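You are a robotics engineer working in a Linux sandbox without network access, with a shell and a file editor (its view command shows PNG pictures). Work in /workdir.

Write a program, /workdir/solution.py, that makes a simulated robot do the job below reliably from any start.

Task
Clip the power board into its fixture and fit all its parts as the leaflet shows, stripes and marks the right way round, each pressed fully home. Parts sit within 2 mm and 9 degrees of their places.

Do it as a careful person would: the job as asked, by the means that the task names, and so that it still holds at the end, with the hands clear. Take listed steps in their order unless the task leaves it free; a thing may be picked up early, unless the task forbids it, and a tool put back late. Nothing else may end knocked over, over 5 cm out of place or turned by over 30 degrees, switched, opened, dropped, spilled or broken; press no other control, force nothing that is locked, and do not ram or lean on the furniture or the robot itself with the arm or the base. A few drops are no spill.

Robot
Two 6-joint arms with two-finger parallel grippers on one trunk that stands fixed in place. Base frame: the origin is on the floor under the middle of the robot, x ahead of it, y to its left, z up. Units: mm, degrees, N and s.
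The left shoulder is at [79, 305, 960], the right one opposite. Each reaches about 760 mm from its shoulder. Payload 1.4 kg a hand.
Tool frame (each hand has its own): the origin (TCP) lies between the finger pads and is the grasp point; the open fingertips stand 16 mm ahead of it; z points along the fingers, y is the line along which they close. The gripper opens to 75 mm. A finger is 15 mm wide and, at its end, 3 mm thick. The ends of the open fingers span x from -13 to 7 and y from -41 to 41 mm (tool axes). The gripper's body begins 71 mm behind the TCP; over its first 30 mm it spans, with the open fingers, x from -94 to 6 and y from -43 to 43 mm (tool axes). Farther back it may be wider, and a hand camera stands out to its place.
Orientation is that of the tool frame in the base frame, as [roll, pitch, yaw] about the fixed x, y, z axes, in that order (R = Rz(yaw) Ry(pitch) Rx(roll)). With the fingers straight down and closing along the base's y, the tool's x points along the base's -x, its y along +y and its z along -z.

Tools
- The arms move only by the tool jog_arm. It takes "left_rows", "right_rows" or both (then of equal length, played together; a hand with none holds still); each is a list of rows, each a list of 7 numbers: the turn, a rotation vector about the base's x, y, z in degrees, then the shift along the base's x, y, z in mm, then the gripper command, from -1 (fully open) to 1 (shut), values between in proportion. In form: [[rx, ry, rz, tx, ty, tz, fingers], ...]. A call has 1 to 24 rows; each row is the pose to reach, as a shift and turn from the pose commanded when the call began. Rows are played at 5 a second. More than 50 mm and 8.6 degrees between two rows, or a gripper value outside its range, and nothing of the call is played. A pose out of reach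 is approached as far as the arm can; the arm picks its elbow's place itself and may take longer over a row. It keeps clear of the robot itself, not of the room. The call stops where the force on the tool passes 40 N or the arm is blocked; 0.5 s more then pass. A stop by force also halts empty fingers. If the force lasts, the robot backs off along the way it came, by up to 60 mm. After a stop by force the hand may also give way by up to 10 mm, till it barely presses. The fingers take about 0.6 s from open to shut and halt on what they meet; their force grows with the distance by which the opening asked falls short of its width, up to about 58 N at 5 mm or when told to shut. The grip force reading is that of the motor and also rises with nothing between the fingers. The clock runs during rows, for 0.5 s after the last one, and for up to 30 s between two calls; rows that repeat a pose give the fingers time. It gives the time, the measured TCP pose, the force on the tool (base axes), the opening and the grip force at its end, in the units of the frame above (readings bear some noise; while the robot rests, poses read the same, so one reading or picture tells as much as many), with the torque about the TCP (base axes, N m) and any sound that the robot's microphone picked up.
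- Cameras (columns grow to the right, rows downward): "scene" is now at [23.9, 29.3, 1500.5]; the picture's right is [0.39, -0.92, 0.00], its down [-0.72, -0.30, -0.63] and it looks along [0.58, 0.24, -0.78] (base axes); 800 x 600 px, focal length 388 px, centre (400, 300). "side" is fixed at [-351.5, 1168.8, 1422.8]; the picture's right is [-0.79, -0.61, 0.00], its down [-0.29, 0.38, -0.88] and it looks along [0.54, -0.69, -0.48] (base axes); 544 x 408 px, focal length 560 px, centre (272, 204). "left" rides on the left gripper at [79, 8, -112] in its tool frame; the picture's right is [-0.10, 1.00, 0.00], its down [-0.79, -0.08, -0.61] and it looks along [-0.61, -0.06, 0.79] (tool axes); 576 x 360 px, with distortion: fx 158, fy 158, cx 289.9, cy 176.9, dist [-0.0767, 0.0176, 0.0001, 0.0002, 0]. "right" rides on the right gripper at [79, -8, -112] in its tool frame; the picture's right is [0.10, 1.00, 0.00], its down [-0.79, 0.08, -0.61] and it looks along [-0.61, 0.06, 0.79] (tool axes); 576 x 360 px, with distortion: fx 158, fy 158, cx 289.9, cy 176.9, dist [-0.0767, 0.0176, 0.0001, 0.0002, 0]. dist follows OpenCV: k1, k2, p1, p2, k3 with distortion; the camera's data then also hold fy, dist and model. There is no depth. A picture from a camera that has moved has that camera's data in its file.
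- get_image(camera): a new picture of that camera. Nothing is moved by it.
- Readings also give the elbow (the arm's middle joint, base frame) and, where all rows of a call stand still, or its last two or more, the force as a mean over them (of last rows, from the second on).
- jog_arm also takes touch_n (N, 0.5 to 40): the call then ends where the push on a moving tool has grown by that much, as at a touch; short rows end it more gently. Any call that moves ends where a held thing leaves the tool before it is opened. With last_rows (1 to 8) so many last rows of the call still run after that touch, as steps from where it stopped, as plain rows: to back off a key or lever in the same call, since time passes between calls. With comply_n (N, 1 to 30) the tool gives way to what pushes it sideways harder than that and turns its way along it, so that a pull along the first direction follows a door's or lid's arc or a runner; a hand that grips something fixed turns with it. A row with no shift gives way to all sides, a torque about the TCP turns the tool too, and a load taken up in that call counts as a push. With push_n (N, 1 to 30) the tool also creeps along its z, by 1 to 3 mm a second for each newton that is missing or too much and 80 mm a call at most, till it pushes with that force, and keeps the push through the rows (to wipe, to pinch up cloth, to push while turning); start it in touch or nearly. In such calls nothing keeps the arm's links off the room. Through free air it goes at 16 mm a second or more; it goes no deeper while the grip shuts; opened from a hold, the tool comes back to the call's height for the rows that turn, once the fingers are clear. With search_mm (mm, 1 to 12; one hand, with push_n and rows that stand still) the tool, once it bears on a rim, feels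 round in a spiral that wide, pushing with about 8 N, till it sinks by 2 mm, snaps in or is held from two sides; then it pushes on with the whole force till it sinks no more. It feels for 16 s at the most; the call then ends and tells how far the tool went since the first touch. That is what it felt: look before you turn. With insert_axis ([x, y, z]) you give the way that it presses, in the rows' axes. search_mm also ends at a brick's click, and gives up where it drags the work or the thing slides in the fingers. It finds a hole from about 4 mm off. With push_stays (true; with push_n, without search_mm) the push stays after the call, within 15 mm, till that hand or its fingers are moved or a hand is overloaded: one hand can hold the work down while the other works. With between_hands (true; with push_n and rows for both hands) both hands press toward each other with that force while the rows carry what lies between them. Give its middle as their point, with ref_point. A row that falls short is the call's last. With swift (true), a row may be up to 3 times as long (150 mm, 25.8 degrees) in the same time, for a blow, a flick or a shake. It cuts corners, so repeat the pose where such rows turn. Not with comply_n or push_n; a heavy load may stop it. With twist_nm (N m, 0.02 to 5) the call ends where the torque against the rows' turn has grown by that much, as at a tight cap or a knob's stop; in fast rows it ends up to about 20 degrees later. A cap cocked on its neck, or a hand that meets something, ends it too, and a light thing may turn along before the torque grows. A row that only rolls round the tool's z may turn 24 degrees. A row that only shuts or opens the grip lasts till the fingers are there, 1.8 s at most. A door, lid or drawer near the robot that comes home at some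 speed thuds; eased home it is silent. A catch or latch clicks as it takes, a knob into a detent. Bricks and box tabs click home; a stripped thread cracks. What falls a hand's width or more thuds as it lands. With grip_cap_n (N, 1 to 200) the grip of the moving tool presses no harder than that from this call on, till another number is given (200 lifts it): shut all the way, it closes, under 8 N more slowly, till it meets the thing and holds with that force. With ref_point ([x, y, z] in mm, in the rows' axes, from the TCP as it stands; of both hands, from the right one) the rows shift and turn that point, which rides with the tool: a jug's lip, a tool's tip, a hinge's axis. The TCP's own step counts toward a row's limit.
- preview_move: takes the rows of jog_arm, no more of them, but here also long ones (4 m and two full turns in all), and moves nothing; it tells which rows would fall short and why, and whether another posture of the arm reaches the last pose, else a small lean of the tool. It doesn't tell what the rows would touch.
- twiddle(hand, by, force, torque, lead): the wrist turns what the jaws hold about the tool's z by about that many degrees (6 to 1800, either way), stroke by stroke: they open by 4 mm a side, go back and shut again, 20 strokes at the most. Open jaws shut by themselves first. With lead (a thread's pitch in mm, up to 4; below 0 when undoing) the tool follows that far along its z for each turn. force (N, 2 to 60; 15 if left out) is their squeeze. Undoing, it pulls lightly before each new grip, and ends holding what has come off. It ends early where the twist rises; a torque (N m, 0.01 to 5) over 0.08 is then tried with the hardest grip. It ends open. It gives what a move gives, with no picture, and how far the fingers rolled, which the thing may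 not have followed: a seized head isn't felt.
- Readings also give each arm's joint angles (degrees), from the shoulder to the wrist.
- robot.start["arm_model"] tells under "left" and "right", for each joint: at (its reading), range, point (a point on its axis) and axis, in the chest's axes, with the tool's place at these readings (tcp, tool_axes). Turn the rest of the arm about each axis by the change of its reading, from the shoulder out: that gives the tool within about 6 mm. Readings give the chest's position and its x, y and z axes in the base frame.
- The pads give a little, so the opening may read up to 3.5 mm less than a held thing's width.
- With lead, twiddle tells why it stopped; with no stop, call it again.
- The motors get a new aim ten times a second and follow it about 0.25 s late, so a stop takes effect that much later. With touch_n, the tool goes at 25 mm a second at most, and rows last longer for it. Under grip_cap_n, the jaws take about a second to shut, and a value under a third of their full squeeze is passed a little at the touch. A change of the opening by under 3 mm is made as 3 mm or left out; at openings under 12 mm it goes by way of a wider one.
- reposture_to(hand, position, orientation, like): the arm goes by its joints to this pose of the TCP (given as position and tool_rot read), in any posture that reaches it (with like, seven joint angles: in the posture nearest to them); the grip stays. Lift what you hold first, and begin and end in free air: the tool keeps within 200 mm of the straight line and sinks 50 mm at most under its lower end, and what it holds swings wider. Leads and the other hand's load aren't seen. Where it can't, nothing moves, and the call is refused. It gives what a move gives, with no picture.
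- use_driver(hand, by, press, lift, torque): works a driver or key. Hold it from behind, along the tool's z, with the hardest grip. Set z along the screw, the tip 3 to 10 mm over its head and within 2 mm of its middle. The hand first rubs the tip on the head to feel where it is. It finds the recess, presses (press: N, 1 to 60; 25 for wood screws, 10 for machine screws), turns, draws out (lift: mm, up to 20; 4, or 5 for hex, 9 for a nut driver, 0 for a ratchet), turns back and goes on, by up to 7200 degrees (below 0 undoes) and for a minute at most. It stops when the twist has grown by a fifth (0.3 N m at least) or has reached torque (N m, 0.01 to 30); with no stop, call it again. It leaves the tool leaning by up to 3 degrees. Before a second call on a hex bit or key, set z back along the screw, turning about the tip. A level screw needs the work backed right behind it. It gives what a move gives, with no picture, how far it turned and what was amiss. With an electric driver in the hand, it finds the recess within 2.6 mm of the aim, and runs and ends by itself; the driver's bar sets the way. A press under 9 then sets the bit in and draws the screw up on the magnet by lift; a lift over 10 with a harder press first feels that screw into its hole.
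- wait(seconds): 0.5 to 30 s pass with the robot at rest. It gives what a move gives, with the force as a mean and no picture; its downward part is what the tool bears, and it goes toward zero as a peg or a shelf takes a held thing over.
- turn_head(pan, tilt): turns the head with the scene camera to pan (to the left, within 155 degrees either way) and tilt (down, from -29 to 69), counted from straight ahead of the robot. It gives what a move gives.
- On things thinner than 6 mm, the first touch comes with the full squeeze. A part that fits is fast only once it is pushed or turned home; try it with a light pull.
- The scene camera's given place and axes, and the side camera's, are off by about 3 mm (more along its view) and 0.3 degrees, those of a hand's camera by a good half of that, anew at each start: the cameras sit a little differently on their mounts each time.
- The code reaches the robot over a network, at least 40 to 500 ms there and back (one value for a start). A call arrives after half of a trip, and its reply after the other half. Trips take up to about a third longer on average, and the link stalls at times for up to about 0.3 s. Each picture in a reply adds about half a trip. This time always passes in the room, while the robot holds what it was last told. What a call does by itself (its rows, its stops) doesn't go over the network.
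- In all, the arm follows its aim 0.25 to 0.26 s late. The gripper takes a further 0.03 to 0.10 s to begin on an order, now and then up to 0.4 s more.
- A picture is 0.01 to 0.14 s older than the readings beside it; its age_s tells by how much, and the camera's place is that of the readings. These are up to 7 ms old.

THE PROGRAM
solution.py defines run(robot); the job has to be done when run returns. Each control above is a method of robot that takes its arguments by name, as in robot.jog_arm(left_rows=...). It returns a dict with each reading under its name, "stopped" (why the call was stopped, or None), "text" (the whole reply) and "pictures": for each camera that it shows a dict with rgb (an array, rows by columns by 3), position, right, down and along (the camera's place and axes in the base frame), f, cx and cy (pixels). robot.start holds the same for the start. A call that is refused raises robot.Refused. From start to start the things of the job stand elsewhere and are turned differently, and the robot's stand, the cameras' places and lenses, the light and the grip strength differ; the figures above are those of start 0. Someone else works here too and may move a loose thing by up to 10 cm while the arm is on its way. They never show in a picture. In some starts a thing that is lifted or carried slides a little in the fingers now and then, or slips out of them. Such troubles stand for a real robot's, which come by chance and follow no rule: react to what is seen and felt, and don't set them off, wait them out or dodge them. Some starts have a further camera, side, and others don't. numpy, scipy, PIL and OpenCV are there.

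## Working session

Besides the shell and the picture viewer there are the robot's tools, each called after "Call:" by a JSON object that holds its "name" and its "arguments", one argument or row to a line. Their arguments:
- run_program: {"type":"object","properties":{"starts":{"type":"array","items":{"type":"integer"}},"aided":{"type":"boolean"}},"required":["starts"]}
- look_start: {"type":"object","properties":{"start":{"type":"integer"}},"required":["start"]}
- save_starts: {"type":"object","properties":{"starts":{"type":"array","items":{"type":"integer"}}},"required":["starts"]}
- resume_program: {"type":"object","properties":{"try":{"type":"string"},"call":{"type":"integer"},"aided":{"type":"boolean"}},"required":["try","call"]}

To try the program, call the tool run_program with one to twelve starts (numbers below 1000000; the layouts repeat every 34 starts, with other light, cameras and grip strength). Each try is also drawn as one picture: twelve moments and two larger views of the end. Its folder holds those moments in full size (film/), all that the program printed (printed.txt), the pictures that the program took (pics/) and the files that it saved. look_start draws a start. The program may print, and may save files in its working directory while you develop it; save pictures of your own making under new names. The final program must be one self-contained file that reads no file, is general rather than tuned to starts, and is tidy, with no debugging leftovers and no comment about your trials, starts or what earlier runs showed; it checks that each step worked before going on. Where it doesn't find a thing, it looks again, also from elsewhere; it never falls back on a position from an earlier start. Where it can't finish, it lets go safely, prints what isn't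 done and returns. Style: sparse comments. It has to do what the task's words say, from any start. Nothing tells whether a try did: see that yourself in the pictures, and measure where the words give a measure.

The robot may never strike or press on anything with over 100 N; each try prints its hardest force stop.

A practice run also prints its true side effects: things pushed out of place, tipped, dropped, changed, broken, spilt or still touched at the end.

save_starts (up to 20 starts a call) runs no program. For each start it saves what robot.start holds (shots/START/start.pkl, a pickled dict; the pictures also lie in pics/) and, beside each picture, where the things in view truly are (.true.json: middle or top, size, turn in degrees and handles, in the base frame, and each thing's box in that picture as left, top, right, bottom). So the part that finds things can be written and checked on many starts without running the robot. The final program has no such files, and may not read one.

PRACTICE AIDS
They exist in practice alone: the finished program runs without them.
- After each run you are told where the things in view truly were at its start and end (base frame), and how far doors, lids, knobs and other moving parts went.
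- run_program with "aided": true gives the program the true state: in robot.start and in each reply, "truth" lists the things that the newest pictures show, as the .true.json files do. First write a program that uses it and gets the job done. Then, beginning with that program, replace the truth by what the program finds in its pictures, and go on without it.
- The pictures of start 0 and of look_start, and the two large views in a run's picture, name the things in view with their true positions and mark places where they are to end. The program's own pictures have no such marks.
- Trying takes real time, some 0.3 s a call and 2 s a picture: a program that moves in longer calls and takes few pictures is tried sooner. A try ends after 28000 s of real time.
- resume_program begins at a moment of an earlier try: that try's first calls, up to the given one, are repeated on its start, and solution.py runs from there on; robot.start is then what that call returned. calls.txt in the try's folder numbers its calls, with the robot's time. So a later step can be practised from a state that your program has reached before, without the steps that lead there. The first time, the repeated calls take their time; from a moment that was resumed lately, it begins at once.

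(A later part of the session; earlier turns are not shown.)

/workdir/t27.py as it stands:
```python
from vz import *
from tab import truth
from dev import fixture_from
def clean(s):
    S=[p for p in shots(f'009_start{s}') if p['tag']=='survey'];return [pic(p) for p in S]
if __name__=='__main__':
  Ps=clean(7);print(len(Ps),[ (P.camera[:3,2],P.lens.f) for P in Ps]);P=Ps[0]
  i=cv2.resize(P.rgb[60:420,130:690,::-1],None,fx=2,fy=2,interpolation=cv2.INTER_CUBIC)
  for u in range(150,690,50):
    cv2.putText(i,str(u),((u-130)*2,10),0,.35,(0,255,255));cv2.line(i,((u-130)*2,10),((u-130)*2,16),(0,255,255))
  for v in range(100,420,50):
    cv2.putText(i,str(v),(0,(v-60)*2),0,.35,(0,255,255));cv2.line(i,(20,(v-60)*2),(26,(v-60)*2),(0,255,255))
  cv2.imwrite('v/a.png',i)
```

```bash
cd /workdir; cat src/g_find.py src/h_plan.py
```

```text
# ---------------------------------------------------------------- finding the things

class Map:
    """The table as a picture shows it, redrawn from straight above."""

    STEP = 2.0
    LEVEL = TABLE + 9
    LENS = Lens({"f": 5000 / STEP, "cx": 420, "cy": 210, "rgb": np.zeros((420, 840))})
    CAMERA = pose(np.array([[0, -1, 0], [-1, 0, 0], [0, 0, -1]]), (500, 0, LEVEL + 5000))
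    POINTS = apply(CAMERA, 5000 * LENS.rays((0, 0, 840, 420)))

    def __init__(self, picture):
        self.source, self.uv = picture, picture.project(self.POINTS).astype(np.float32)
        whole = (0, 0, picture.lens.width, picture.lens.height)
        self.free = ~grow(np.isfinite(nearest(picture, whole)), 2)
        self.shown = (self.warp(self.free) > 0.99) & (norm(self.POINTS - picture.camera[:3, 3], axis=2) < 1.9 * (picture.camera[2, 3] - TABLE))
        rgb = self.warp(picture.rgb)
        hues = shades(blur(rgb, 1.5))[..., :2]
        bluish = self.shown & (hues[..., 1] < -10)
        self.colour = np.median(rgb[bluish], 0) if bluish.any() else np.zeros(3, np.float32)
        self.plain = self.shown & (norm(hues - shades(self.colour)[:2], axis=2) < 0.55 * norm(shades(self.colour)[:2]))
        self.picture = Picture(self.LENS, np.where(self.shown[..., None], rgb, self.colour), self.CAMERA)

    def warp(self, img):
        return cv2.remap(img.astype(np.float32), self.uv, None, cv2.INTER_LINEAR)

    @classmethod
    def at(cls, img, places):
        u, v = np.clip(cls.LENS.project(apply(inv(cls.CAMERA), places)).round().astype(int), 0, (839, 419)).T
        return img[v, u]

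    def table(self):
        """The table's top, with all that is on it."""
        _, labels, stats, _ = cv2.connectedComponentsWithStats(cv2.erode(self.plain.astype(np.uint8), np.ones((5, 5))))
        largest = 1 + np.argmax(stats[1:, cv2.CC_STAT_AREA])
        hull = cv2.convexHull(cv2.findNonZero((labels == largest).astype(np.uint8)))
        return cv2.fillConvexPoly(np.zeros(labels.shape, np.uint8), hull, 1) > 0

    def locate(self, model, level, yaws, tilt=0.1, keep=2):
        """Where a flat thing lies."""
        middle = self.CAMERA[:3, 3] * (1, 1, 0) + level * UP
        poses = [pose(rz(rad(yaw)), middle) for yaw in yaws]
        found = Search(self.picture, middle, norm(model.box.half), 800).best(model, poses, keep)
        fits = [fit(self.source, model, T, spread((8, 8, tilt), (tilt, tilt, 6)), (2.5, 1.5, 0.8, 0)) for _, T in found]
        return max(fits, key=lambda e: e.gain, default=Estimate(poses[0], None))

    def oddness(self, things):
        """How much each spot differs from the bare table and the big things on it."""
        seen = self.source.rgb.astype(np.float32)
        drawn, cover = np.zeros_like(seen), np.zeros(seen.shape[:2], bool)
        for model, T in things:
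            c = fit(self.source, model, T, spread(2, 0.4), (1, 0, 0)).last
            if c:
                cut = np.s_[c.box[1]:c.box[3], c.box[0]:c.box[2]]
                drawn[cut][c.region], cover[cut][c.region] = c.drawn[c.region], True
        table = np.where((cover | ~self.free)[..., None], fill_in(seen, self.free & ~cover, 8), seen).astype(np.uint8)
        size = 2 * int(40 * self.source.lens.f / (self.source.camera[2, 3] - TABLE)) + 1
        expected = shades(blur(np.where(cover[..., None], drawn, cv2.medianBlur(table, size)).astype(np.float32), 0.6))
        seen, around = shades(blur(seen, 0.6)), np.ones((3, 3))
        more, less = np.maximum(seen - cv2.dilate(expected, around), 0), np.maximum(cv2.erode(expected, around) - seen, 0)
        less[..., 2] *= np.where(cover, 1, 0.4)
        return self.warp(norm(more + less, axis=2)) * self.shown

    def blobs(self, oddness):
        """The places where something seems to lie, the plainest first."""
        strength, places = blur(np.minimum(oddness, 30), 2.5), []
        while strength.max() > 5 and len(places) < 25:
            _, peak, _, spot = cv2.minMaxLoc(strength)
            weight = cv2.circle(np.zeros_like(strength), spot, 11, 1, -1) * strength ** 2
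            places.append(np.tensordot(weight, self.POINTS, 2) / weight.sum())
            places[-1] = np.r_[places[-1], peak]
            cv2.circle(strength, spot, 15, 0, -1)
        return places


class Scout(Bench):
    def nearer(self, place):
        return self.arms["left" if place[1] > 0 else "right"]

    def bodies(self):
        """What hides the table from a camera: the robot, and the parts that are known."""
        arms = [(Model([Solid("black", *[near(c, 55) for c in P]) for P in limbs(arm.hand, arm.q)[:-2]]), np.eye(4)) for arm in self.arms.values()]
        return [(PLINTH, np.eye(4))] + arms + self.hands() + self.loose(self.board)

    def find_fixture(self, view):
        found = view.locate(OPEN_FIXTURE, TABLE + 11.1, range(-130, -45, 8))
        if found.match < 0.4:
            raise Trouble("the fixture is not to be seen")
        level = pose(rz(heading(found.T)), (*found.T[:2, 3], TABLE + 11.1))
        self.fixture = Thing(self.belief, "fixture", Kind(OPEN_FIXTURE), level, spread(0.01, 0.001))
        self.clips = dict.fromkeys(PIVOTS, 0)

    def find_board(self, view):
        found = view.locate(BOARD.model, TABLE + 18, range(0, 360, 10), 6, 3)
        if found.match < 0.3:
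            raise Trouble("the board is not to be seen")
        self.board = Thing(self.belief, "board", BOARD, found.T, spread(6, 4))
        self.board.rivals = [(pose(rz(math.pi)), 0.0)]

    def find_leaflet(self, picture):
        F, found = self.fixture.T, []
        for x in (-120, 0, 120):
            poses = [pose(F[:3, :3] @ rz(rad(turn)), apply(F, (x, 240, TABLE - F[2, 3]))) for turn in range(-30, 31, 6)]
            found += Search(picture, apply(poses[5], LEAFLET.middle), 280, 100).best(LEAFLET, poses, 1)
        fits = [fit(picture, LEAFLET, T, spread((12, 12, 0.1), (0.5, 0.1, 4)), (4, 2.5, 1.5, 0.8)) for _, T in found]
        self.furnished(fits)
        return [(LEAFLET, e.T) for e in sorted(fits, key=lambda e: -e.gain)[:1] if e.match > 0.3]

    def furnished(self, finds):
        pass

    def survey(self, pan=0):
        """Goes over the whole table with the head's camera; gives the places where unknown things lie."""
        for arm in self.arms.values():
            self.park(arm)
        self.rig.take(self.rig.robot.turn_head(pan=pan, tilt=56))
        return self.chart(self.rig.picture("scene"))

    def chart(self, picture):
        picture.others = self.bodies()
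        view = Map(picture)
        self.top = view.table()
        if not self.fixture:
            self.find_fixture(view)
        if not self.board:
            self.find_board(view)
        self.hiders = self.find_leaflet(picture)
        picture.others = picture.others + self.hiders
        self.furniture, ahead = [], deg(heading(self.fixture.T))
        for model, span in zip(PLATES + (REST,) * self.mounted, (45, 90, 90)):
            rest = Map(Picture(picture.lens, picture.rgb, picture.camera, picture.others + self.flats()))
            found = rest.locate(model, TABLE, ahead + np.arange(-span, span, 9))
            self.furnished([found])
            if found.match > 0.4:
                self.furniture.append((model, found.T))
        if not self.mounted:
            self.hiders.append((Model([Solid("white", 140, 105, (-40, -3))]), self.board.T))
        picture.others = self.bodies() + self.hiders
        view = Map(picture)
        oddness = view.oddness(self.flats()) * self.top
        self.plain = cv2.distanceTransform((self.top & view.plain & (oddness < 9)).astype(np.uint8), cv2.DIST_L2, 3) * Map.STEP
        self.charted(view, oddness)
        return view.blobs(oddness)

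    def charted(self, *a):
        pass

    def flats(self):
        return self.furniture + [(FIXTURE, self.fixture.T)] + self.clip_poses() + [(BOARD.model, self.board.T)]

    def bare(self, spots):
        return Map.at(self.plain, spots) > 27

    def ground(self, place, radius):
        """The lowest and the highest level that a thing at some place may lie on."""
        ring = np.array([(r * math.cos(a), r * math.sin(a)) for r in (0, radius / 2, radius) for a in rad(range(0, 360, 45))])
        levels = np.arange(TABLE, TABLE + 25, 0.5)
        P = np.dstack([np.broadcast_to((place[:2] + ring)[:, None], (len(ring), len(levels), 2)), np.tile(levels, (len(ring), 1))])
        inside = np.any([model.distance(apply(inv(T), P)) < 0.25 for model, T in self.flats() if model is not CLIP], 0)
        tops = np.where(inside, levels, TABLE).max(1)
        return tops.min(), tops.max()

    def guesses(self, picture, place, name, reach):
        """The poses in which a kind of part would explain a picture best, with the doubt that goes with each."""
        kind = KINDS[name]
        size, found = norm(kind.model.box.half), []
        low, high = self.ground(place, size)
        level, uneven = (low + high) / 2, min(high - low, 10)
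        search = Search(picture, np.r_[place[:2], level + size / 2], size, reach)
        for _, T in search.best(kind.model, lying(kind.rests, place, level), 6):
            cov = spread((5, 5, 1 + uneven / 2), (5 + uneven, 5 + uneven, 12), pose(T[:3, :3].T, kind.model.middle))
            cov += spread(0, 30 * (np.arange(3) == kind.axis))
            found.append((fit(picture, kind.model, T, cov, (1.2, 0.7, 0, 0)), T, cov))
        return sorted(found, key=lambda guess: -guess[0].gain)

    def missing(self):
        return [name for name in KINDS if sum(part.name == name for part in self.parts) < sum(slot.kind == name for slot in SLOTS)]

    def identify(self, view, place):
        """Takes stock of the part that a view shows at a place, if there is one."""
        picture, level = view.picture(), np.mean(self.ground(place, 15))
        search = Search(picture, np.r_[place[:2], level + 12], 30, 18)

        def likeness(name):
            kind = KINDS[name]
            return max((gain for gain, _ in search.best(kind.model, lying(kind.rests[:6:2], place, level, 30), 1)), default=0)

        likely = {name: likeness(name) for name in KINDS}
        names = [name for name in sorted(likely, key=likely.get)[-2:] if likely[name] > 0.5 * max(likely.values())]
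        found = {name: guesses for name in names if (guesses := self.guesses(picture, place, name, 18))}
        self.identified(view, place, found, likely)
        name = max(found, key=lambda n: found[n][0][0].gain, default=None)
        if name not in self.missing() or found[name][0][0].match < 0.5:
            return None
        (best, T, cov), kind = found[name][0], KINDS[name]
        part = Thing(self.belief, name, kind, T, cov)
        self.parts.append(part)
        view.accept(part, view.measure(part, best.T))
        for F in kind.flips + [inv(best.T) @ other.T for other, _, _ in found[name][1:]]:
            known = np.array([np.eye(4)] + [way for way, _ in part.rivals])
            if angle(F @ kind.alike[:, None], known).min() > 20:
                part.rivals.append((F, 0.0))
        view.weigh(part)
        return part

    def identified(self, *a):
        pass

    def inspect(self, places):
        """Takes a close look at each place that no known part accounts for."""
        self.unknown = [(LUMP.model, pose(None, (*place[:2], TABLE))) for place in places]
        while self.unknown and self.missing():
            model, T = self.unknown.pop(min(range(len(self.unknown)), key=lambda k: self.effort(self.unknown[k][1][:3, 3]) + 60 * k))
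            place, arm = apply(T, model.middle), self.nearer(T[:3, 3])
            if any(part.model.distance(apply(inv(part.world), place)) < 9 for part in self.parts):
                continue
            lump = Thing(Belief(), "lump", LUMP, T, np.eye(6))
            self.make_way(arm, place)
            if self.face(arm, lump, shun=[(model, T)]):
                self.identify(View(self, arm), place)
        self.unknown = []

    def effort(self, place):
        return norm(self.nearer(place).tip - place)

    def take_stock(self):
        self.inspect(self.survey())


# ---------------------------------------------------------------- choosing grasps

HANDING = 1.0
TURNS = Rotation.random(1500, random_state=0).as_matrix()


def back(T, distance):
    return T @ pose(None, (0, 0, -distance))


class Planner(Scout):
    def reach(self, arm, part, G, places, spare):
        """What it costs to have each grasp on a part at the best of some places, and which place that is."""
        cost, where = np.full(len(G), np.inf), np.zeros(len(G), int)
        down = np.einsum("pk,gkc->pgc", places[:, 2, :3], G.T[:, :3, 1:3])
        p, g = np.nonzero((np.abs(down[..., 0]) < 0.45) & (down[..., 1] < -0.3))
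        p, g = np.array([p, g])[:, draw(G.cost[g], 20000)]
        W = places[p] @ G.T[g]
        free = np.minimum(slack(arm.joints(W)), slack(arm.joints(shifted(W, 25 * UP))) + 2)
        own = np.where(free > 1, 2.5 / np.maximum(free, 1), np.inf) + 3 * down[p, g, 0] ** 2
        for width in np.unique(G.width):
            balls = bulk(arm.hand, width + spare)
            which = np.flatnonzero(G.width[g] == width)
            own[which] += 0.3 * tight(height(W[which], balls), 0.3)
            order = which[draw(own[which] + G.cost[g[which]], len(which))]
            own[order[800:]], which = np.inf, order[:800][np.isfinite(own[order[:800]])]
            own[which] += tight(clearance(W[which], balls, self.obstacles(part), 8.0), 0.7)
        order = np.argsort(-own)
        cost[g[order]], where[g[order]] = own[order], p[order]
        return cost, where

    def fitting(self, arm, part, goal, G):
        return self.reach(arm, part, G, goal @ part.kind.alike, 6)

    def onward(self, arm, part, goal, G, depth):
        """The grasps that lead to a goal with no more than so many hand-overs, with the cost of the rest."""
        direct = G.plus(self.fitting(arm, part, goal, G)[0])
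        if not depth or not len(G):
            return direct
        takers = self.onward(self.arms[OTHER[arm.hand]], part, goal, grasps(part.kind), depth - 1).sample(110)
        some = G.sample(110)
        handed = some.plus(HANDING + (together(arm.hand, some, takers) + takers.cost).min(1, initial=np.inf))
        return Grasps.join([direct, handed]).plus(0)

    def picks(self, arm, part):
        G = grasps(part.kind)
        return G.plus(self.reach(arm, part, G, part.T[None], 13)[0])

    def rough_picks(self, arm, part):
        """Grasps that need not be square to a part: the fingers turn it as they shut."""
        sets = []
        for turn in (-28, -14, 0, 14, 28):
            twisted = turned(part.T, rz(rad(turn)), part.middle)
            for G in (grasps(part.kind), grasps(part.kind, True)):
                G = G.plus(self.reach(arm, part, G, twisted[None], 13 + abs(turn) // 3)[0] + abs(turn) / 20)[:40]
                sets.append(Grasps(inv(part.T) @ twisted @ G.T, G.width, G.cost))
        return Grasps.join(sets).plus(0)

    def first_grasp(self, part, goal):
        """The cost, the hand and the grasp with which a part is best taken up on its way to a goal."""
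        picks, best = {arm: self.picks(arm, part) for arm in self.arms.values()}, (np.inf, None, None)
        for depth, enough in enumerate((2.0, 3.5, 0) if part is not self.board else (0,)):
            for arm, G in picks.items():
                G = self.onward(arm, part, goal, G, depth)
                if len(G) and G.cost[0] < best[0]:
                    best = G.cost[0], arm, G[:1]
            if best[0] < enough:
                break
        return best

    def next_grasp(self, part, goal):
        """How the other hand is to take a part over: the cost, its grasp, and the giver's pose."""
        giver, mine, best = part.holder, part.grasp, (np.inf, None, None)
        taker, G = self.arms[OTHER[giver.hand]], grasps(part.kind)
        for depth in (0, 1):
            some = G.sample(2000) if depth else self.onward(taker, part, goal, G, 0)
            some = some.plus(HANDING + together(giver.hand, mine, some)[0])
            some = self.onward(taker, part, goal, some, 1) if depth else some
            for k in np.r_[0, draw(some.cost, 10)][:len(some)]:
                meeting = self.meeting(part, some[[k]]) if some.cost[k] < best[0] else None
                if meeting is not None:
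                    best = some.cost[k], some[[k]], meeting
                    break
            if best[0] < 4:
                break
        return best

    def meeting(self, part, grasp):
        """A pose for the hand that holds a part, at which the other one can get a grasp on it."""
        giver, taker = part.holder, self.arms[OTHER[part.holder.hand]]
        spots = np.array(list(itertools.product((300, 370, 440), (-110, 0, 110), (TABLE + 100, TABLE + 150))))
        places = pose(TURNS, spots[:, None]).reshape(-1, 4, 4) @ pose(None, -part.model.middle)
        A, B = places @ inv(part.T), places @ grasp.T[0]
        free = np.minimum(slack(giver.joints(A)), slack(taker.joints(B)))
        over = np.abs(apply(inv(self.fixture.T), places[:, :3, 3])[:, :2]) < (130, 95)
        cost = 15 / np.maximum(free, 1e-3) + A[:, 2, 2] + B[:, 2, 2] + places[:, 2, 3] / 250 + 0.3 * over.all(1)
        best = np.argsort(cost)[:min(150, (free > 8).sum())]
        A, B = A[best], B[best]
        ok = apart(giver.hand, giver.joints(A), taker.joints(B)) > 15
        for arm, T, gap in ((giver, A, part.grasp.width[0]), (taker, B, grasp.width[0] + 16)):
            for poses in (T, back(T, 55)):
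                balls = bulk(arm.hand, gap)
                ok &= (slack(arm.joints(poses)) > 5) & (height(poses, balls) > 28)
                ok &= clearance(poses, balls, self.obstacles(part)) > 26
        return A[ok][0] if ok.any() else None
```

```bash
cd /workdir; cat src/i_work.py src/j_job.py exp.py
```

```text
# ---------------------------------------------------------------- handling

def raised(T, height):
    """A tool pose lifted without taking a finger toward what lies between them."""
    return shifted(T, height * unit(UP - T[2, 1] * T[:3, 1]))


def squared(kind, T):
    """How a part comes to sit in the tool frame when the fingers shut on it, and its width there."""
    across = T[1, :3]
    axis = int(np.argmax(np.abs(across)))
    if kind.axis is None or axis == kind.axis:
        normal = np.sign(across[axis]) * np.eye(3)[axis]
    else:
        normal, axis = unit(across * (np.arange(3) != kind.axis)), 1
    face = next(face for face in (*kind.pinches, kind.ends) if face.across == axis)
    T = turned(T, rotation(np.cross(T[:3, :3] @ normal, (0, 1, 0))), apply(T, face.centre))
    return shifted(T, (0, -apply(T, face.centre)[1], 0)), round(2 * face.half[axis])


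class Worker(Planner):
    def other(self, arm):
        return self.arms[OTHER[arm.hand]]

    def look(self, arm, *things, least=0.4):
        view = View(self, arm)
        return all([view.observe(thing, least) for thing in things])

    def examine(self, arm, part, *more):
        """Looks at a part that may have shifted, and at which way round it is."""
        view, scale = View(self, arm), 0.4 if part is self.board else 1
        for thing in more:
            view.observe(thing)
        self.belief.blur(part, part.doubt((1.5, 0.1, 1.5), (0.3, 4 * scale, 0.3)) if part.holder else part.doubt((1.5, 1.5, 0.1), (0.3, 0.3, 3 * scale)))
        if part.rivals:
            view.weigh(part)
        if view.observe(part):
            return True
        self.belief.blur(part, part.doubt((4, 0.3, 4), (1, 12 * scale, 1)) if part.holder else part.doubt((5, 5, 0.5), (2, 2, 12 * scale)))
        return view.observe(part, 0.45)

    def seize(self, arm, part):
        arm.grip(0)
        T, width = squared(part.kind, inv(arm.tool) @ part.world)
        if not width - 4.5 - PIN * (abs(T[1, 2]) > 0.9) < arm.gap < width + 3:
            arm.grip(min(width + 14, 75))
            return False
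        giver, opening = part.holder, part.width + 12
        part.put(T, spread((1.2, 0.3, 1.2), (0.7, 3, 0.7), pose(T[:3, :3].T, apply(inv(T), TIP))), arm)
        part.width, arm.clamped = width, arm.gap
        if giver:
            giver.grip(opening)
        return True

    def release(self, part, spare=12, rise=40):
        arm = part.holder
        part.put(part.world, spread(1, 20 / norm(part.model.box.half) + 0.5, pose(None, part.model.middle)))
        arm.grip(part.width + spare)
        arm.glide(raised(arm.tool, 12), raised(arm.tool, rise), step=10)

    def pick(self, arm, part, grasp):
        G, twist = grasp.T[0], 1 - np.abs(grasp.T[0, :3, 1]).max() if part.kind.axis is None else 0
        self.make_way(arm, part.middle)
        self.travel(arm, raised(part.T @ G, 30), min(grasp.width[0] + 15 + 80 * twist, 75))
        before = part.T
        if not self.examine(arm, part):
            self.forget(part)
        if angle(before, part.T) > 20:
            return False
        arm.settle(raised(part.T @ G, 10), 2, 10)
        if not self.look(arm, part):
            self.forget(part)
        arm.settle(part.T @ G, 1.2, 5)
        held = self.seize(arm, part)
        arm.glide(raised(arm.tool, 10), shifted(arm.tool, 35 * UP), step=10)
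        if not held:
            self.forget(part)
        self.examine(arm, part)
        return True

    def forget(self, part):
        if part is not self.board:
            self.parts.remove(part)
        raise Trouble(f"the {part.name} is not where it was")

    def put_down(self, part, place):
        arm = part.holder
        self.make_way(arm, place[:3, 3])
        self.travel(arm, shifted(place, 25 * UP) @ inv(part.T))
        self.examine(arm, part)
        arm.glide(*[shifted(place, z * UP) @ inv(part.T) for z in (6, 3, 0, -2)], step=8)
        self.release(part)
        part.put(place, part.doubt((4, 4, 1), (4, 4, 8)))
        if not self.examine(arm, part):
            self.forget(part)

    def hand_over(self, part, grasp, meeting):
        giver, taker, G = part.holder, self.other(part.holder), grasp.T[0]
        self.travel(giver, meeting)
        self.travel(taker, back(part.world @ G, 55), grasp.width[0] + 15)
        before = part.T
        self.examine(giver, part)
        seen = self.examine(taker, part)
        if angle(before, part.T) > 20:
            return
        if not seen:
            raise Trouble(f"the {taker.hand} hand can't see the {part.name}")
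        for distance in (25, 8):
            taker.settle(back(part.world @ G, distance), 2, 10)
            self.look(taker, part)
        taker.settle(part.world @ G, 1, 5)
        free = giver if self.seize(taker, part) else taker
        free.glide(back(free.tool, 15), back(free.tool, 55), step=10)
        if free is taker:
            raise Trouble(f"the {taker.hand} hand got no hold of the {part.name}")
        self.examine(taker, part)
        self.look(giver, part)

    def feel_in(self, part, base, seat, proud, look, sway):
        """Dabs a part at its seat on a base, in a widening spiral, till it sinks from standing proud of it."""
        arm, bias = part.holder, np.zeros(2)

        def at(x, y, z, turn=0.0):
            return base.T @ seat @ pose(rz(rad(turn)), (x, y, z)) @ inv(part.T)

        def offset():
            return (inv(base.T @ seat) @ part.world)[:3, 3]

        for k in range(24):
            n = k % 8 + 3 * (k // 8) * (k % 8 > 1)
            if k % 8 == 0:
                arm.glide(at(*offset()[:2], proud + 5), at(0, 0, proud + 5), step=8)
                look()
            spot = 0.5 * max(n - 1, 0) ** 0.5 * np.array([math.cos(2.4 * k), math.sin(2.4 * k)]) - bias
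            turn = sway * (k % 3 - 1) * min(k // 3, 3) / 2
            arm.glide(at(*offset()[:2], proud + 3.5), *[at(*spot, proud + z, turn) for z in (4, 2.5, 1, -0.5, -2, -3)])
            landed = offset()
            bias += (landed[:2] - spot - bias) / (min(k, 4) + 1.5)
            self.dabbed(part, k, spot, landed, turn)
            if landed[2] < proud - 1.2:
                arm.glide(*[at(*landed[:2], z, turn) for z in (0, -1.5, -2.5)])
                self.dabbed(part, k, spot, offset(), turn)
                if offset()[2] < min(proud - 2, 2):
                    return True
        arm.glide(at(*offset()[:2], proud + 5), at(0, 0, 40), step=10)
        return False

    def dabbed(self, *a):
        pass

    def press(self, arm, point):
        """Bears down firmly, short of the force at which the robot would back off."""
        for push in (16, 24, 28, 31):
            if not arm.bear(push, point) or norm(arm.force) > 33:
                break
        self.pressed(arm, push)
        arm.bear(0, point)

    def pressed(self, *a):
        pass

    def insert(self, part, slot):
        """Fits the part that a hand holds; tells whether it got to try."""
        arm, helper = part.holder, self.other(part.holder)
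        seat = slot.seat @ part.kind.alike[self.fitting(arm, part, self.board.T @ slot.seat, part.grasp)[1][0]]
        goal = self.board.T @ seat
        self.make_way(arm, goal[:3, 3])
        high = next(h for h in (14, 24, 34, 44, 54) if h > 50 or self.room(arm, (shifted(goal, h * UP) @ inv(part.T))[None], True)[0] > 8)
        self.travel(arm, shifted(goal, high * UP) @ inv(part.T))
        before = part.T
        self.examine(arm, part, self.board)
        low = (gripper(arm.hand, round(arm.gap)), goal @ inv(part.T))
        eyes = [helper, arm] if self.face(helper, part, [arm.eye], [low]) else [arm]
        self.examine(eyes[0], part, self.board)
        if angle(before, part.T) > 20:
            return False
        arm.settle(shifted(self.board.T @ seat, high * UP) @ inv(part.T), 1.5)
        sway = 8 if part.kind.axis == 2 else 2
        if not self.feel_in(part, self.board, seat, PIN, lambda: [self.look(eye, self.board, part) for eye in eyes], sway):
            raise Trouble(f"the {part.name} doesn't go in")
        self.press(arm, part.middle)
        self.release(part, 6)
        part.rivals = [(F, 0.0) for F in part.kind.flips if F[2, 2] > 0.9]
        for eye in eyes:
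            self.examine(eye, part, self.board)
        if not self.sits(part, slot):
            raise Trouble(f"the {part.name} doesn't sit right")
        part.slot, part.rivals = slot, []
        return True

    def sits(self, part, slot):
        off = inv(self.board.T @ slot.seat) @ part.T
        return norm(off[:2, 3]) < 2.5 and abs(off[2, 3]) < 2 and angle(off, part.kind.alike).min() < 15


# ---------------------------------------------------------------- the job

class Job(Worker):
    def resting_places(self, part):
        """Poses in which a part can be left for the time being."""
        if part is self.board:
            places = self.fixture.T @ pose(rz(rad([s * a for s in (-1, 1) for a in range(60, 121, 15)])), (0, 0, 5.8))
            return places, np.zeros(len(places))
        spots = apply(self.fixture.T, [(x, y, 0) for x in range(-340, 341, 20) for y in range(-185, 150, 20)]) * (1, 1, 0) + TABLE * UP
        room = clearance(pose(None, spots), np.array([(0, 0, 4, 0.0)]), self.obstacles(part), 70.0)
        cost = np.where((room > 30) & self.bare(spots), 25 / np.maximum(room, 1) + norm((spots - (390, 0, 0))[:, :2], axis=1) / 250, np.inf)
        spots, cost = (a[draw(cost, min(25, np.isfinite(cost).sum()))] for a in (spots, cost))
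        turns = pose(rz(rad(np.arange(0, 360, 20)))) @ np.array(part.kind.steady)[:, None]
        places = pose(None, spots)[:, None] @ turns.reshape(-1, 4, 4)
        return places.reshape(-1, 4, 4), np.repeat(cost, places.shape[1])

    def set_aside(self, part, goal):
        """Moves a part to where it can be taken up well for its goal."""
        if not part.holder:
            arm, G = min(((arm, self.rough_picks(arm, part)) for arm in self.arms.values()), key=lambda o: o[1].cost.min(initial=np.inf))
            if not len(G):
                raise Trouble(f"no hand can get at the {part.name}")
            if not self.pick(arm, part, G[:1]):
                return
        arm, grasp, (places, cost) = part.holder, part.grasp, self.resting_places(part)
        ways = Grasps(places @ grasp.T[0], np.full(len(places), part.width), cost)
        ways = ways.plus(self.reach(arm, part, ways, np.eye(4)[None], 12)[0]).sample(6)
        if not len(ways):
            raise Trouble(f"there is nowhere to put the {part.name} down")
        held, best = part.T, (np.inf, ways.T[0] @ part.T)
        for T, own in zip(ways.T, ways.cost):
            part.T, part.holder = T @ held, None
            best = min(best, (self.first_grasp(part, goal)[0] + own / 2, part.T), key=lambda b: b[0])
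            if best[0] < 3:
                break
        part.T, part.holder = held, arm
        self.put_down(part, best[1])

    def fetch(self, part, goal):
        """Takes a part up by a grasp that leads on to its goal."""
        for limit in (4.5, 4.5, 7, 12):
            cost, arm, grasp = self.first_grasp(part, goal)
            self.planned(part, cost, arm, grasp)
            if cost >= limit:
                self.set_aside(part, goal)
            elif self.pick(arm, part, grasp):
                return
        raise Trouble(f"there is no good grasp on the {part.name}")

    def planned(self, *a):
        pass

    def check(self, part):
        """Looks at a loose part from a new side."""
        arm = self.nearer(part.middle)
        self.make_way(arm, part.middle)
        if self.face(arm, part, part.eyes[-1:]) and not self.examine(arm, part):
            self.forget(part)

    def clear_fixture(self):
        self.take_stock()
        for part in list(self.parts):
            if (np.abs(apply(inv(self.fixture.T), part.middle)[:2]) < (140, 100)).all() or part.holder:
                if not part.holder:
                    self.check(part)
                self.set_aside(part, self.fixture.T @ SEAT @ next(s for s in SLOTS if s.kind == part.name).seat)

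    def lay_board(self):
        board, fixture = self.board, self.fixture
        if not board.holder:
            self.check(board)
            self.fetch(board, fixture.T @ SEAT)
        arm = board.holder
        if not np.isfinite(self.fitting(arm, board, fixture.T @ SEAT, board.grasp)[0][0]):
            self.set_aside(board, fixture.T @ SEAT)
            raise Trouble("the board has to be gripped anew")
        self.make_way(arm, fixture.T[:3, 3])
        self.travel(arm, shifted(fixture.T, 28 * UP) @ inv(board.T))
        self.examine(arm, board, fixture)
        arm.settle(shifted(fixture.T, 22 * UP) @ inv(board.T), 1.5)
        if not self.feel_in(board, fixture, SEAT, 3.5, lambda: self.look(arm, board, fixture), 0.3):
            raise Trouble("the board doesn't go into its fixture")
        arm.bear(6, board.middle)
        arm.bear(0, board.middle)
        self.release(board)
        self.examine(arm, board, fixture)
        off = inv(fixture.T @ SEAT) @ board.T
        if norm(off[:2, 3]) > 2 or apply(off, [(x, y, 0) for x in (-100, 100) for y in (-65, 65)])[:, 2].max() > 1.8:
            raise Trouble("the board doesn't lie flat in its fixture")

    def stroke(self, pivot):
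        """The hand and the poses with which a clip is turned on from where it stands."""
        turns, best = np.r_[np.arange(min(self.clips[pivot], 80), 88, 6), 93], (np.inf, None, None)
        W = self.fixture.T @ np.array([wing(pivot, turn) for turn in turns])
        for arm, lean, flip in itertools.product(self.arms.values(), range(0, 51, 5), (1, -1)):
            z = aim(deg(math.atan2(W[0, 1, 3] - 300 * SIDE[arm.hand], W[0, 0, 3] - 60)), lean)[:, 2]
            y = flip * unit(np.cross(z, W[:, :3, 0]))
            x = np.cross(y, z)
            T = pose(np.stack([x, y, 0 * x + z], -1), apply(W, (3, 0, 8.5)) - 16 * z - 0.75 * x)
            n = int(np.argmin(np.r_[np.minimum(slack(arm.joints(T)), slack(arm.joints(shifted(T, 25 * UP)))) > 3, False]))
            cost = lean / 12 + 2.5 * (n < len(T)) * (1 - n / 2 / len(T))
            if n >= min(len(T), 4) and cost < best[0]:
                best = cost, arm, T[:n]
        if best[1] is None:
            raise Trouble("a clip is out of reach")
        return best[1:]

    def read_clip(self, arm, pivot):
        view = View(self, arm)
        view.observe(self.board)
        picture = view.picture()
        found = max((fit(picture, CLIP, self.fixture.T @ wing(pivot, turn), spread(1, (0.3, 0.3, 6)), (0.8, 0, 0)) for turn in range(0, 91, 15)),
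                    key=lambda e: e.gain)
        self.note(view, self.board, found)
        self.clips[pivot] = 45 + np.sign(pivot[0] * pivot[1]) * deg(heading(inv(self.fixture.T @ wing(pivot, 45)) @ found.T))

    def shut_clip(self, pivot):
        for _ in range(4):
            arm, poses = self.stroke(pivot)
            self.make_way(arm, poses[0, :3, 3])
            self.travel(arm, shifted(poses[0], 20 * UP), 17)
            self.look(arm, self.board)
            arm.settle(poses[0], 1.2, 6)
            arm.grip(0)
            arm.glide(*poses[1:], poses[-1], step=24)
            arm.grip(17)
            arm.glide(shifted(arm.tool, 25 * UP), step=10)
            self.read_clip(arm, pivot)
            if self.clips[pivot] > 83:
                return
        raise Trouble("a clip doesn't shut")

    def fit_part(self, slot):
        part = next((part for part in self.parts if part.holder), None)
        if part is None:
            part = self.find(slot.kind)
            self.check(part)
            self.fetch(part, self.board.T @ slot.seat)
        for _ in range(5):
            goal = self.board.T @ slot.seat
            direct = self.fitting(part.holder, part, goal, part.grasp)[0][0]
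            cost, grasp, meeting = self.next_grasp(part, goal) if direct > 1.8 else (np.inf, None, None)
            self.planned(part, direct, cost, grasp)
            if cost < direct:
                self.hand_over(part, grasp, meeting)
            elif not np.isfinite(direct):
                break
            elif self.insert(part, slot):
                return
        self.set_aside(part, goal)
        raise Trouble(f"the {part.name} has to be gripped anew")

    def find(self, name):
        for _ in range(3):
            loose = [part for part in self.parts if part.name == name and not part.slot]
            if loose:
                return min(loose, key=lambda part: norm(part.middle - self.fixture.T[:3, 3]))
            self.take_stock()
        raise Trouble(f"no {name} is to be seen")

    def recover(self):
        """Takes the hands up into free air, and forgets what they have lost."""
        for arm in self.arms.values():
            load = self.held(arm)
            if load and arm.gap < arm.clamped - 4:
                load.put(load.world, spread(30, 20))
                if load is not self.board:
                    self.parts.remove(load)
                arm.grip(30)
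            if self.room(arm, arm.tool[None])[0] < 15:
                arm.glide(raised(arm.tool, 40), step=10)

    def attempt(self, step, *args):
        for left in range(5, -1, -1):
            try:
                return step(*args)
            except Trouble as trouble:
                self.troubled(trouble)
                if not left:
                    raise
                self.recover()

    def troubled(self, trouble):
        pass
import sys; sys.path.insert(0,'/workdir')
from lib import *
import pickle,time,os,json,traceback
from dev import fixture_from,things
np.set_printoptions(precision=1,suppress=True,linewidth=200)
NAME={'signal header':'header','cartridge fuse':'fuse','ring choke':'choke','board relay':'relay','finned regulator':'regulator'}
def tw(T): return untwist(T)*[1,1,1,57.3,57.3,57.3]
def show(c,size=200,gam=.7):
    ims=[c.seen,np.where(c.free[...,None],c.drawn,0)]
    k=size/max(c.seen.shape[:2]); ims=[(255*(i.clip(0,255)/255)**gam).astype(np.uint8) for i in ims]
    return np.hstack([cv2.resize(i[::-1,::-1,::-1],None,fx=k,fy=k,interpolation=cv2.INTER_CUBIC) for i in ims])
class Counted:
    "counts the calls, and keeps what stopped them"
    def __init__(s,r,n=0): s.r=r;s.n=n;s.start=r.start;s.Refused=r.Refused;s.log=print
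    def __getattr__(s,k):
        def f(**kw):
            s.n+=1;r=getattr(s.r,k)(**kw)
            extra=[l[:150] for l in r['text'].split('\n') if l.startswith('stopped') or 'out of reach' in l or 'sound' in l or 'heard' in l]
            if extra: s.log('  !!',extra)
            return r
        return f
def kindof(n): return Kind(OPEN_FIXTURE) if n=='fixture' else BOARD if n=='board' else KINDS[n]
class Dev(Job):
    n=0;cheat=True
    def log(s,*a):
        with open('log.txt','a') as f: print(f"{s.rig.reply['t']:.0f}",*[round(float(x),2) if isinstance(x,(float,np.floating)) else x for x in a],file=f)
    def keep(s,view,thing,**kw):
        s.n+=1;p=view.picture(thing)
        if not hasattr(view,'file'): view.file=f'shot{s.n:03d}.png';cv2.imwrite(view.file,p.rgb[...,::-1])
        lab=lambda t:(t.name,t.world)
        pickle.dump(dict(name=thing and thing.name,hand=view.arm.hand,file=view.file,f=p.lens.f,centre=p.lens.centre,dist=p.lens.dist,soft=p.lens.softness,camera=p.camera,T=thing and thing.world,
            tools=[(a.hand,a.gap,a.tool) for a in s.arms.values()],held=thing and thing.holder and thing.holder.hand,others=[lab(t) for t in s.parts if t is not thing],**kw),open(f'fit{s.n:03d}.pkl','wb'))
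    def note(s,view,thing,found):
        s.keep(view,thing,match=found.match)
        s.log('  see',s.n,view.arm.hand[0],thing.name[:9],round(found.match,2),int(found.gain),*([tw(inv(view.before)@thing.world)] if thing.name not in('board','fixture') and hasattr(view,'before') else []))
        if found.last: cv2.imwrite(f'fit{s.n:03d}.jpg',show(found.last))
    def weighed(s,part,ways,fits):
        o=sorted(range(len(fits)),key=lambda k:-ways[k][1]-fits[k].gain)
        s.log('  weigh',len(ways),[(k,int(ways[k][1]),int(fits[k].gain)) for k in o[:4]])
    def identified(s,view,place,found,likely):
        s.keep(view,None,place=place);s.log('ident',s.n,place[:2],{n[:8]:(int(likely[n]),round(float(f[0][0].match),2),[int(g[0].gain) for g in f[:3]]) for n,f in found.items()})
        for n,f in sorted(found.items(),key=lambda e:e[1][0][0].gain):
            if f[0][0].last: cv2.imwrite(f'fit{s.n:03d}.jpg',show(f[0][0].last))
    def furnished(s,f): s.log(' furn',[(int(e.gain),round(float(e.match),2)) for e in f])
    def charted(s,view,odd):
        s.n+=1;p=view.source;cv2.imwrite(f'scene{s.n:03d}.png',p.rgb[...,::-1]);pickle.dump((dict(f=p.lens.f,cx=p.lens.centre[0]+.5,cy=p.lens.centre[1]+.5),p.camera,{h:a.q for h,a in s.arms.items()}),open(f'scene{s.n:03d}.pkl','wb'))
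        cv2.imwrite(f'odd{s.n:03d}.jpg',np.vstack([view.picture.rgb[...,::-1].astype(np.uint8),cv2.cvtColor(np.clip(odd*8,0,255).astype(np.uint8),cv2.COLOR_GRAY2BGR)]))
    def dabbed(s,part,k,spot,landed,turn): s.log('  dab',k,spot,landed,turn)
    def pressed(s,arm,push): s.log('  press',push,arm.force,*[tw(inv(s.board.T)@p.world) for p in s.parts if p.holder])
    def planned(s,part,a,b,G): s.log('plan',part.name,a,getattr(b,'hand',b),G and (G.width[0],tw(G.T[0])))
    def troubled(s,t): s.log('TROUBLE',t)
    def truth(s,cam='scene'): return things(s.rig.robot.get_image(camera=cam)['truth'])
    def mark(s,what):
        s.log('==',what,'call',s.rig.robot.n,'cpu',int(time.process_time()));dump(s,f'state{s.rig.robot.n}.pkl')
    def seize(s,arm,part):
        w=part.world;r=super().seize(arm,part);s.log('  seize',arm.hand,r,arm.gap,part.width,tw(inv(w)@part.world));return r
    def sits(s,part,slot):
        s.log('  sits',tw(inv(s.board.T@slot.seat)@part.T));return super().sits(part,slot)
    def read_clip(s,arm,p): super().read_clip(arm,p);s.log('  clip',p,arm.hand,s.clips[p])
_obs=View.observe
def observe(s,thing,least=.5): s.before=thing.world;return _obs(s,thing,least)
View.observe=observe
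def allthings(b): return [t for t in b.belief.spans if isinstance(t,Thing)]
def dump(b,name):
    r,lenses,rep,fu=b.rig.robot,b.rig.lenses,b.rig.reply,(b.furniture,b.hiders)
    for t in allthings(b): t.kind=t.model=None
    b.rig.robot=b.rig.reply=None;b.furniture,b.hiders=[[(m.solids,T) for m,T in x] for x in fu];b.calls=r.n
    b.rig.lenses={k:(dict(f=l.f,cx=l.centre[0]+.5,cy=l.centre[1]+.5,dist=l.dist),l.height,l.width,l.softness) for k,l in lenses.items()}
    pickle.dump(b,open(name,'wb'));b.rig.robot,b.rig.lenses,b.rig.reply,(b.furniture,b.hiders)=r,lenses,rep,fu;rekind(b)
def rekind(b):
    for t in allthings(b):
        t.kind=kindof(t.name);t.model=t.kind.model
        if t.slot: t.slot=SLOTS[SLOTS.index(t.slot)]
def load(robot,name,cls=None):
    b=pickle.load(open('/workdir/runs/'+name+'.pkl','rb'));b.__class__=cls or b.__class__;b.rig.robot=Counted(robot,b.calls);b.rig.robot.log=b.log;b.rig.reply=robot.start;b.n=0
    for k,(d,h,w,soft) in b.rig.lenses.items(): b.rig.lenses[k]=Lens(dict(d,rgb=np.zeros((h,w,3))));b.rig.lenses[k].softness=soft
    b.furniture,b.hiders=[[(Model(s),T) for s,T in x] for x in (b.furniture,b.hiders)];rekind(b);return b
def txt(b): return [l for l in b.rig.reply['text'].split('\n') if (l.split(':')[0] not in b.rig.reply or l.startswith('stopped')) and 'joints allow' not in l and 'stops so far' not in l]+[b.rig.reply['stopped']]
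_init=View.__init__
def init(s,*a): _init(s,*a);View.last=s
View.__init__=init
def begin(robot,cls=Dev):
    r=Counted(robot);b=cls(r);r.log=b.log;return b
def startno(): return int(os.getcwd().split('start')[-1].split('_')[0])
```

View /workdir/start0/pics/000_scene.png

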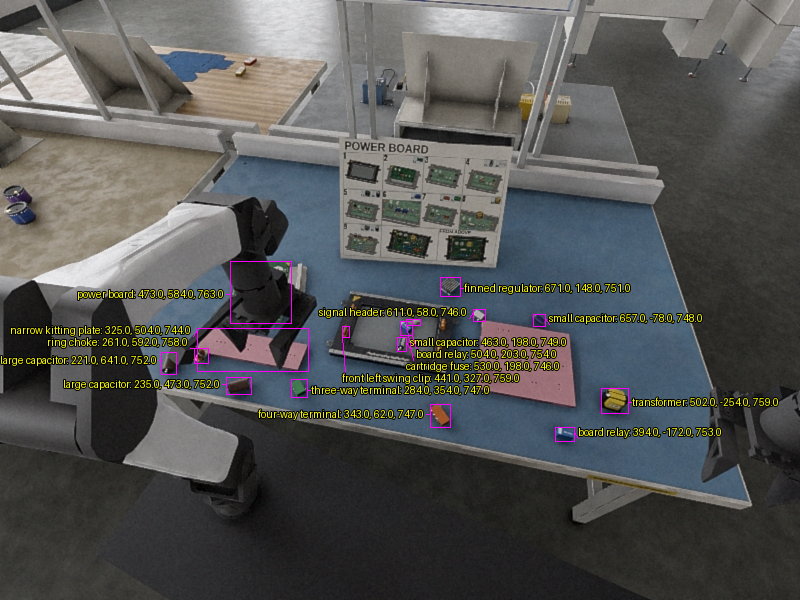

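```bash
cd /workdir; cat last.sh fits.py vz2.py t28.py tab.py; ls; ls runs | tail -8
```

```text
R=$(ls -d runs/* | tail -1); echo $R; grep -v "fixture 0" $R/log.txt | cut -c1-180 | tail -${1:-60}
import sys,cv2,glob,numpy as np
from mont import mont
run=glob.glob(f'runs/{sys.argv[1]}*')[0];ns=[]
for a in sys.argv[3:]:
    p=list(map(int,a.split(':')));ns+=list(range(*p)) if len(p)>1 else p
ims=[]
for n in ns:
    i=cv2.imread(f'{run}/fit{n:03d}.jpg')
    if i is not None: cv2.putText(i,str(n),(2,14),0,.5,(0,255,255),1);ims.append(i)
mont(ims,'v/a.png',int(sys.argv[2]),.8)
from exp import *
from mont import mont
import glob
_L={}
def rec(run,n):
    R=glob.glob(f'/workdir/runs/{run}*')[0];d=pickle.load(open(f'{R}/fit{n:03d}.pkl','rb'));rgb=cv2.imread(f"{R}/{d['file']}")[...,::-1]
    key=(R,d['hand'])
    if key not in _L: _L[key]=Lens(dict(f=d['f'],cx=d['centre'][0]+.5,cy=d['centre'][1]+.5,dist=d['dist'],rgb=rgb))
    _L[key].softness=d['soft']
    return Picture(_L[key],rgb,d['camera'],[(gripper(h,round(g),h!=d['hand']),T) for h,g,T in d['tools']]+[(KINDS[n].model,T) for n,T in d['others']]),d
def crop(P,c,r=45,size=240,gam=.65):
    u,v=P.project(np.array(c,float));u=int(u);v=int(v)
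    i=np.pad(P.rgb,((r,r),(r,r),(0,0)))[v:v+2*r,u:u+2*r]
    return cv2.resize((255*(i[::-1,::-1,::-1]/255)**gam).astype(np.uint8),(size,size),interpolation=cv2.INTER_CUBIC)
class Dummy:
    start={'t':0};Refused=Exception
def offline(name,cls=None):
    b=load(Dummy(),name,cls);b.log=print;return b
from vz2 import *
from t27 import clean
from tab import truth
class S(Dev):
    def __init__(s,q=None):
        s.belief=Belief();s.parts=[];s.board=s.fixture=None;s.mounted=False;s.log=print;s.q=q;s.fu=[]
    def bodies(s):
        q=s.q or {h:parking(h) for h in SIDE}
        return [(PLINTH,np.eye(4))]+[(Model([Solid("black", *[near(c, 55) for c in P]) for P in limbs(h,q[h])]), np.eye(4)) for h in SIDE]
    def charted(s,view,odd): s.M,s.odd=view,odd
    def furnished(s,f): s.fu.append(max(round(float(e.match),2) for e in f))
def outline(img,P,model,T,col):
    for so in model.solids[:2]:
        uv=P.project(apply(T,so.corners));cv2.polylines(img,[cv2.convexHull((uv*16).astype(np.int32))],True,col,1,cv2.LINE_AA,4)
def analyse(P,s,q=None):
    b=S(q);t=time.time();bl=b.chart(P);tr=truth(s%34);M,odd=b.M,b.odd
    F,n=fixture_from(tr);B=next(t for t in tr if t['name']=='power board')
    print(s,'fix',tw(inv(F)@b.fixture.T)[[0,1,5]] if n>1 else b.fixture.T[:2,3],'board',b.board.T[:3,3]-B['centre'],round((deg(heading(b.board.T))-B['yaw']+180)%360-180),b.fu)
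    C=np.array([t['centre'] for t in tr if NAME.get(t['name'],t['name']) in KINDS]);nm=[t['name'] for t in tr if NAME.get(t['name'],t['name']) in KINDS]
    d=norm(np.array(bl)[:,None,:2]-C[:,:2],axis=2)
    print('  ',' '.join(f"{p[3]:.0f}"+(f"/{e.min():.0f}" if e.min()<22 else 'X') for p,e in zip(bl,d)),'missed',[nm[k] for k in np.flatnonzero(d.min(0)>22)],f'{time.time()-t:.1f}s')
    img=np.clip(M.warp(P.rgb)[...,::-1]*.6+odd[...,None]*5,0,255).astype(np.uint8)
    for m,T in b.furniture+b.hiders[:1]+[(BOARD.model,b.board.T)]: outline(img,M.picture,m,T,(0,255,255))
    for p,e in zip(bl,d): cv2.circle(img,tuple(M.picture.project(p[:3]).astype(int).tolist()),14,(0,255,0) if e.min()<22 else (0,0,255))
    return img
if __name__=='__main__':
    mont([analyse(clean(s)[0],s) for s in (7,12,22)],'v/a.png',2,.7)
import json,glob,sys,pickle
def truth(s):
    T={}
    for c in ['scene','left','right','side']:
        try: d=json.load(open(f'shots/{s}/pics/000_{c}.true.json'))
        except: continue
        for t in d['things']:
            T.setdefault((t['name'],tuple(t.get('centre',t.get('top',[])))),t)
    return list(T.values())
if __name__=='__main__':
  for s in map(int,sys.argv[1:]):
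    d=pickle.load(open(f'shots/{s}/start.pkl','rb'))
    print('==',s,list(d['pictures']),d['chest position'],d['head pan, tilt'],d['pictures']['scene']['f'],d['pictures']['scene']['rgb'].shape,d['pictures']['scene']['position'], d['pictures']['left']['f'],d['pictures']['left']['rgb'].shape)
    for t in sorted(truth(s),key=lambda t:t['name']):
        print('  ',t['name'],{k:v for k,v in t.items() if k not in('name','box')})
__pycache__
build.py
cal.pkl
crop.py
dev.py
exp.py
fits.py
geo.py
kin.py
last.sh
lib.py
mont.py
o1.txt
o2.txt
off.py
ortho.py
pics
rot.py
runs
shots
solution.py
src
start0
t1.py
t10.py
t11.py
t12.py
t13.py
t14.py
t15.py
t16.py
t17.py
t18.py
t19.py
t2.py
t20.py
t21.py
t22.py
t23.py
t24.py
t25.py
t26.py
t27.py
t28.py
t3.py
t4.py
t5.py
t6.py
t7.py
t8.py
t9.py
tab.py
tune.py
v
vz.py
vz2.py
020_start17
021_start17
022_start17
023_start17
024_start17
025_start17
026_start17
027_start17
```

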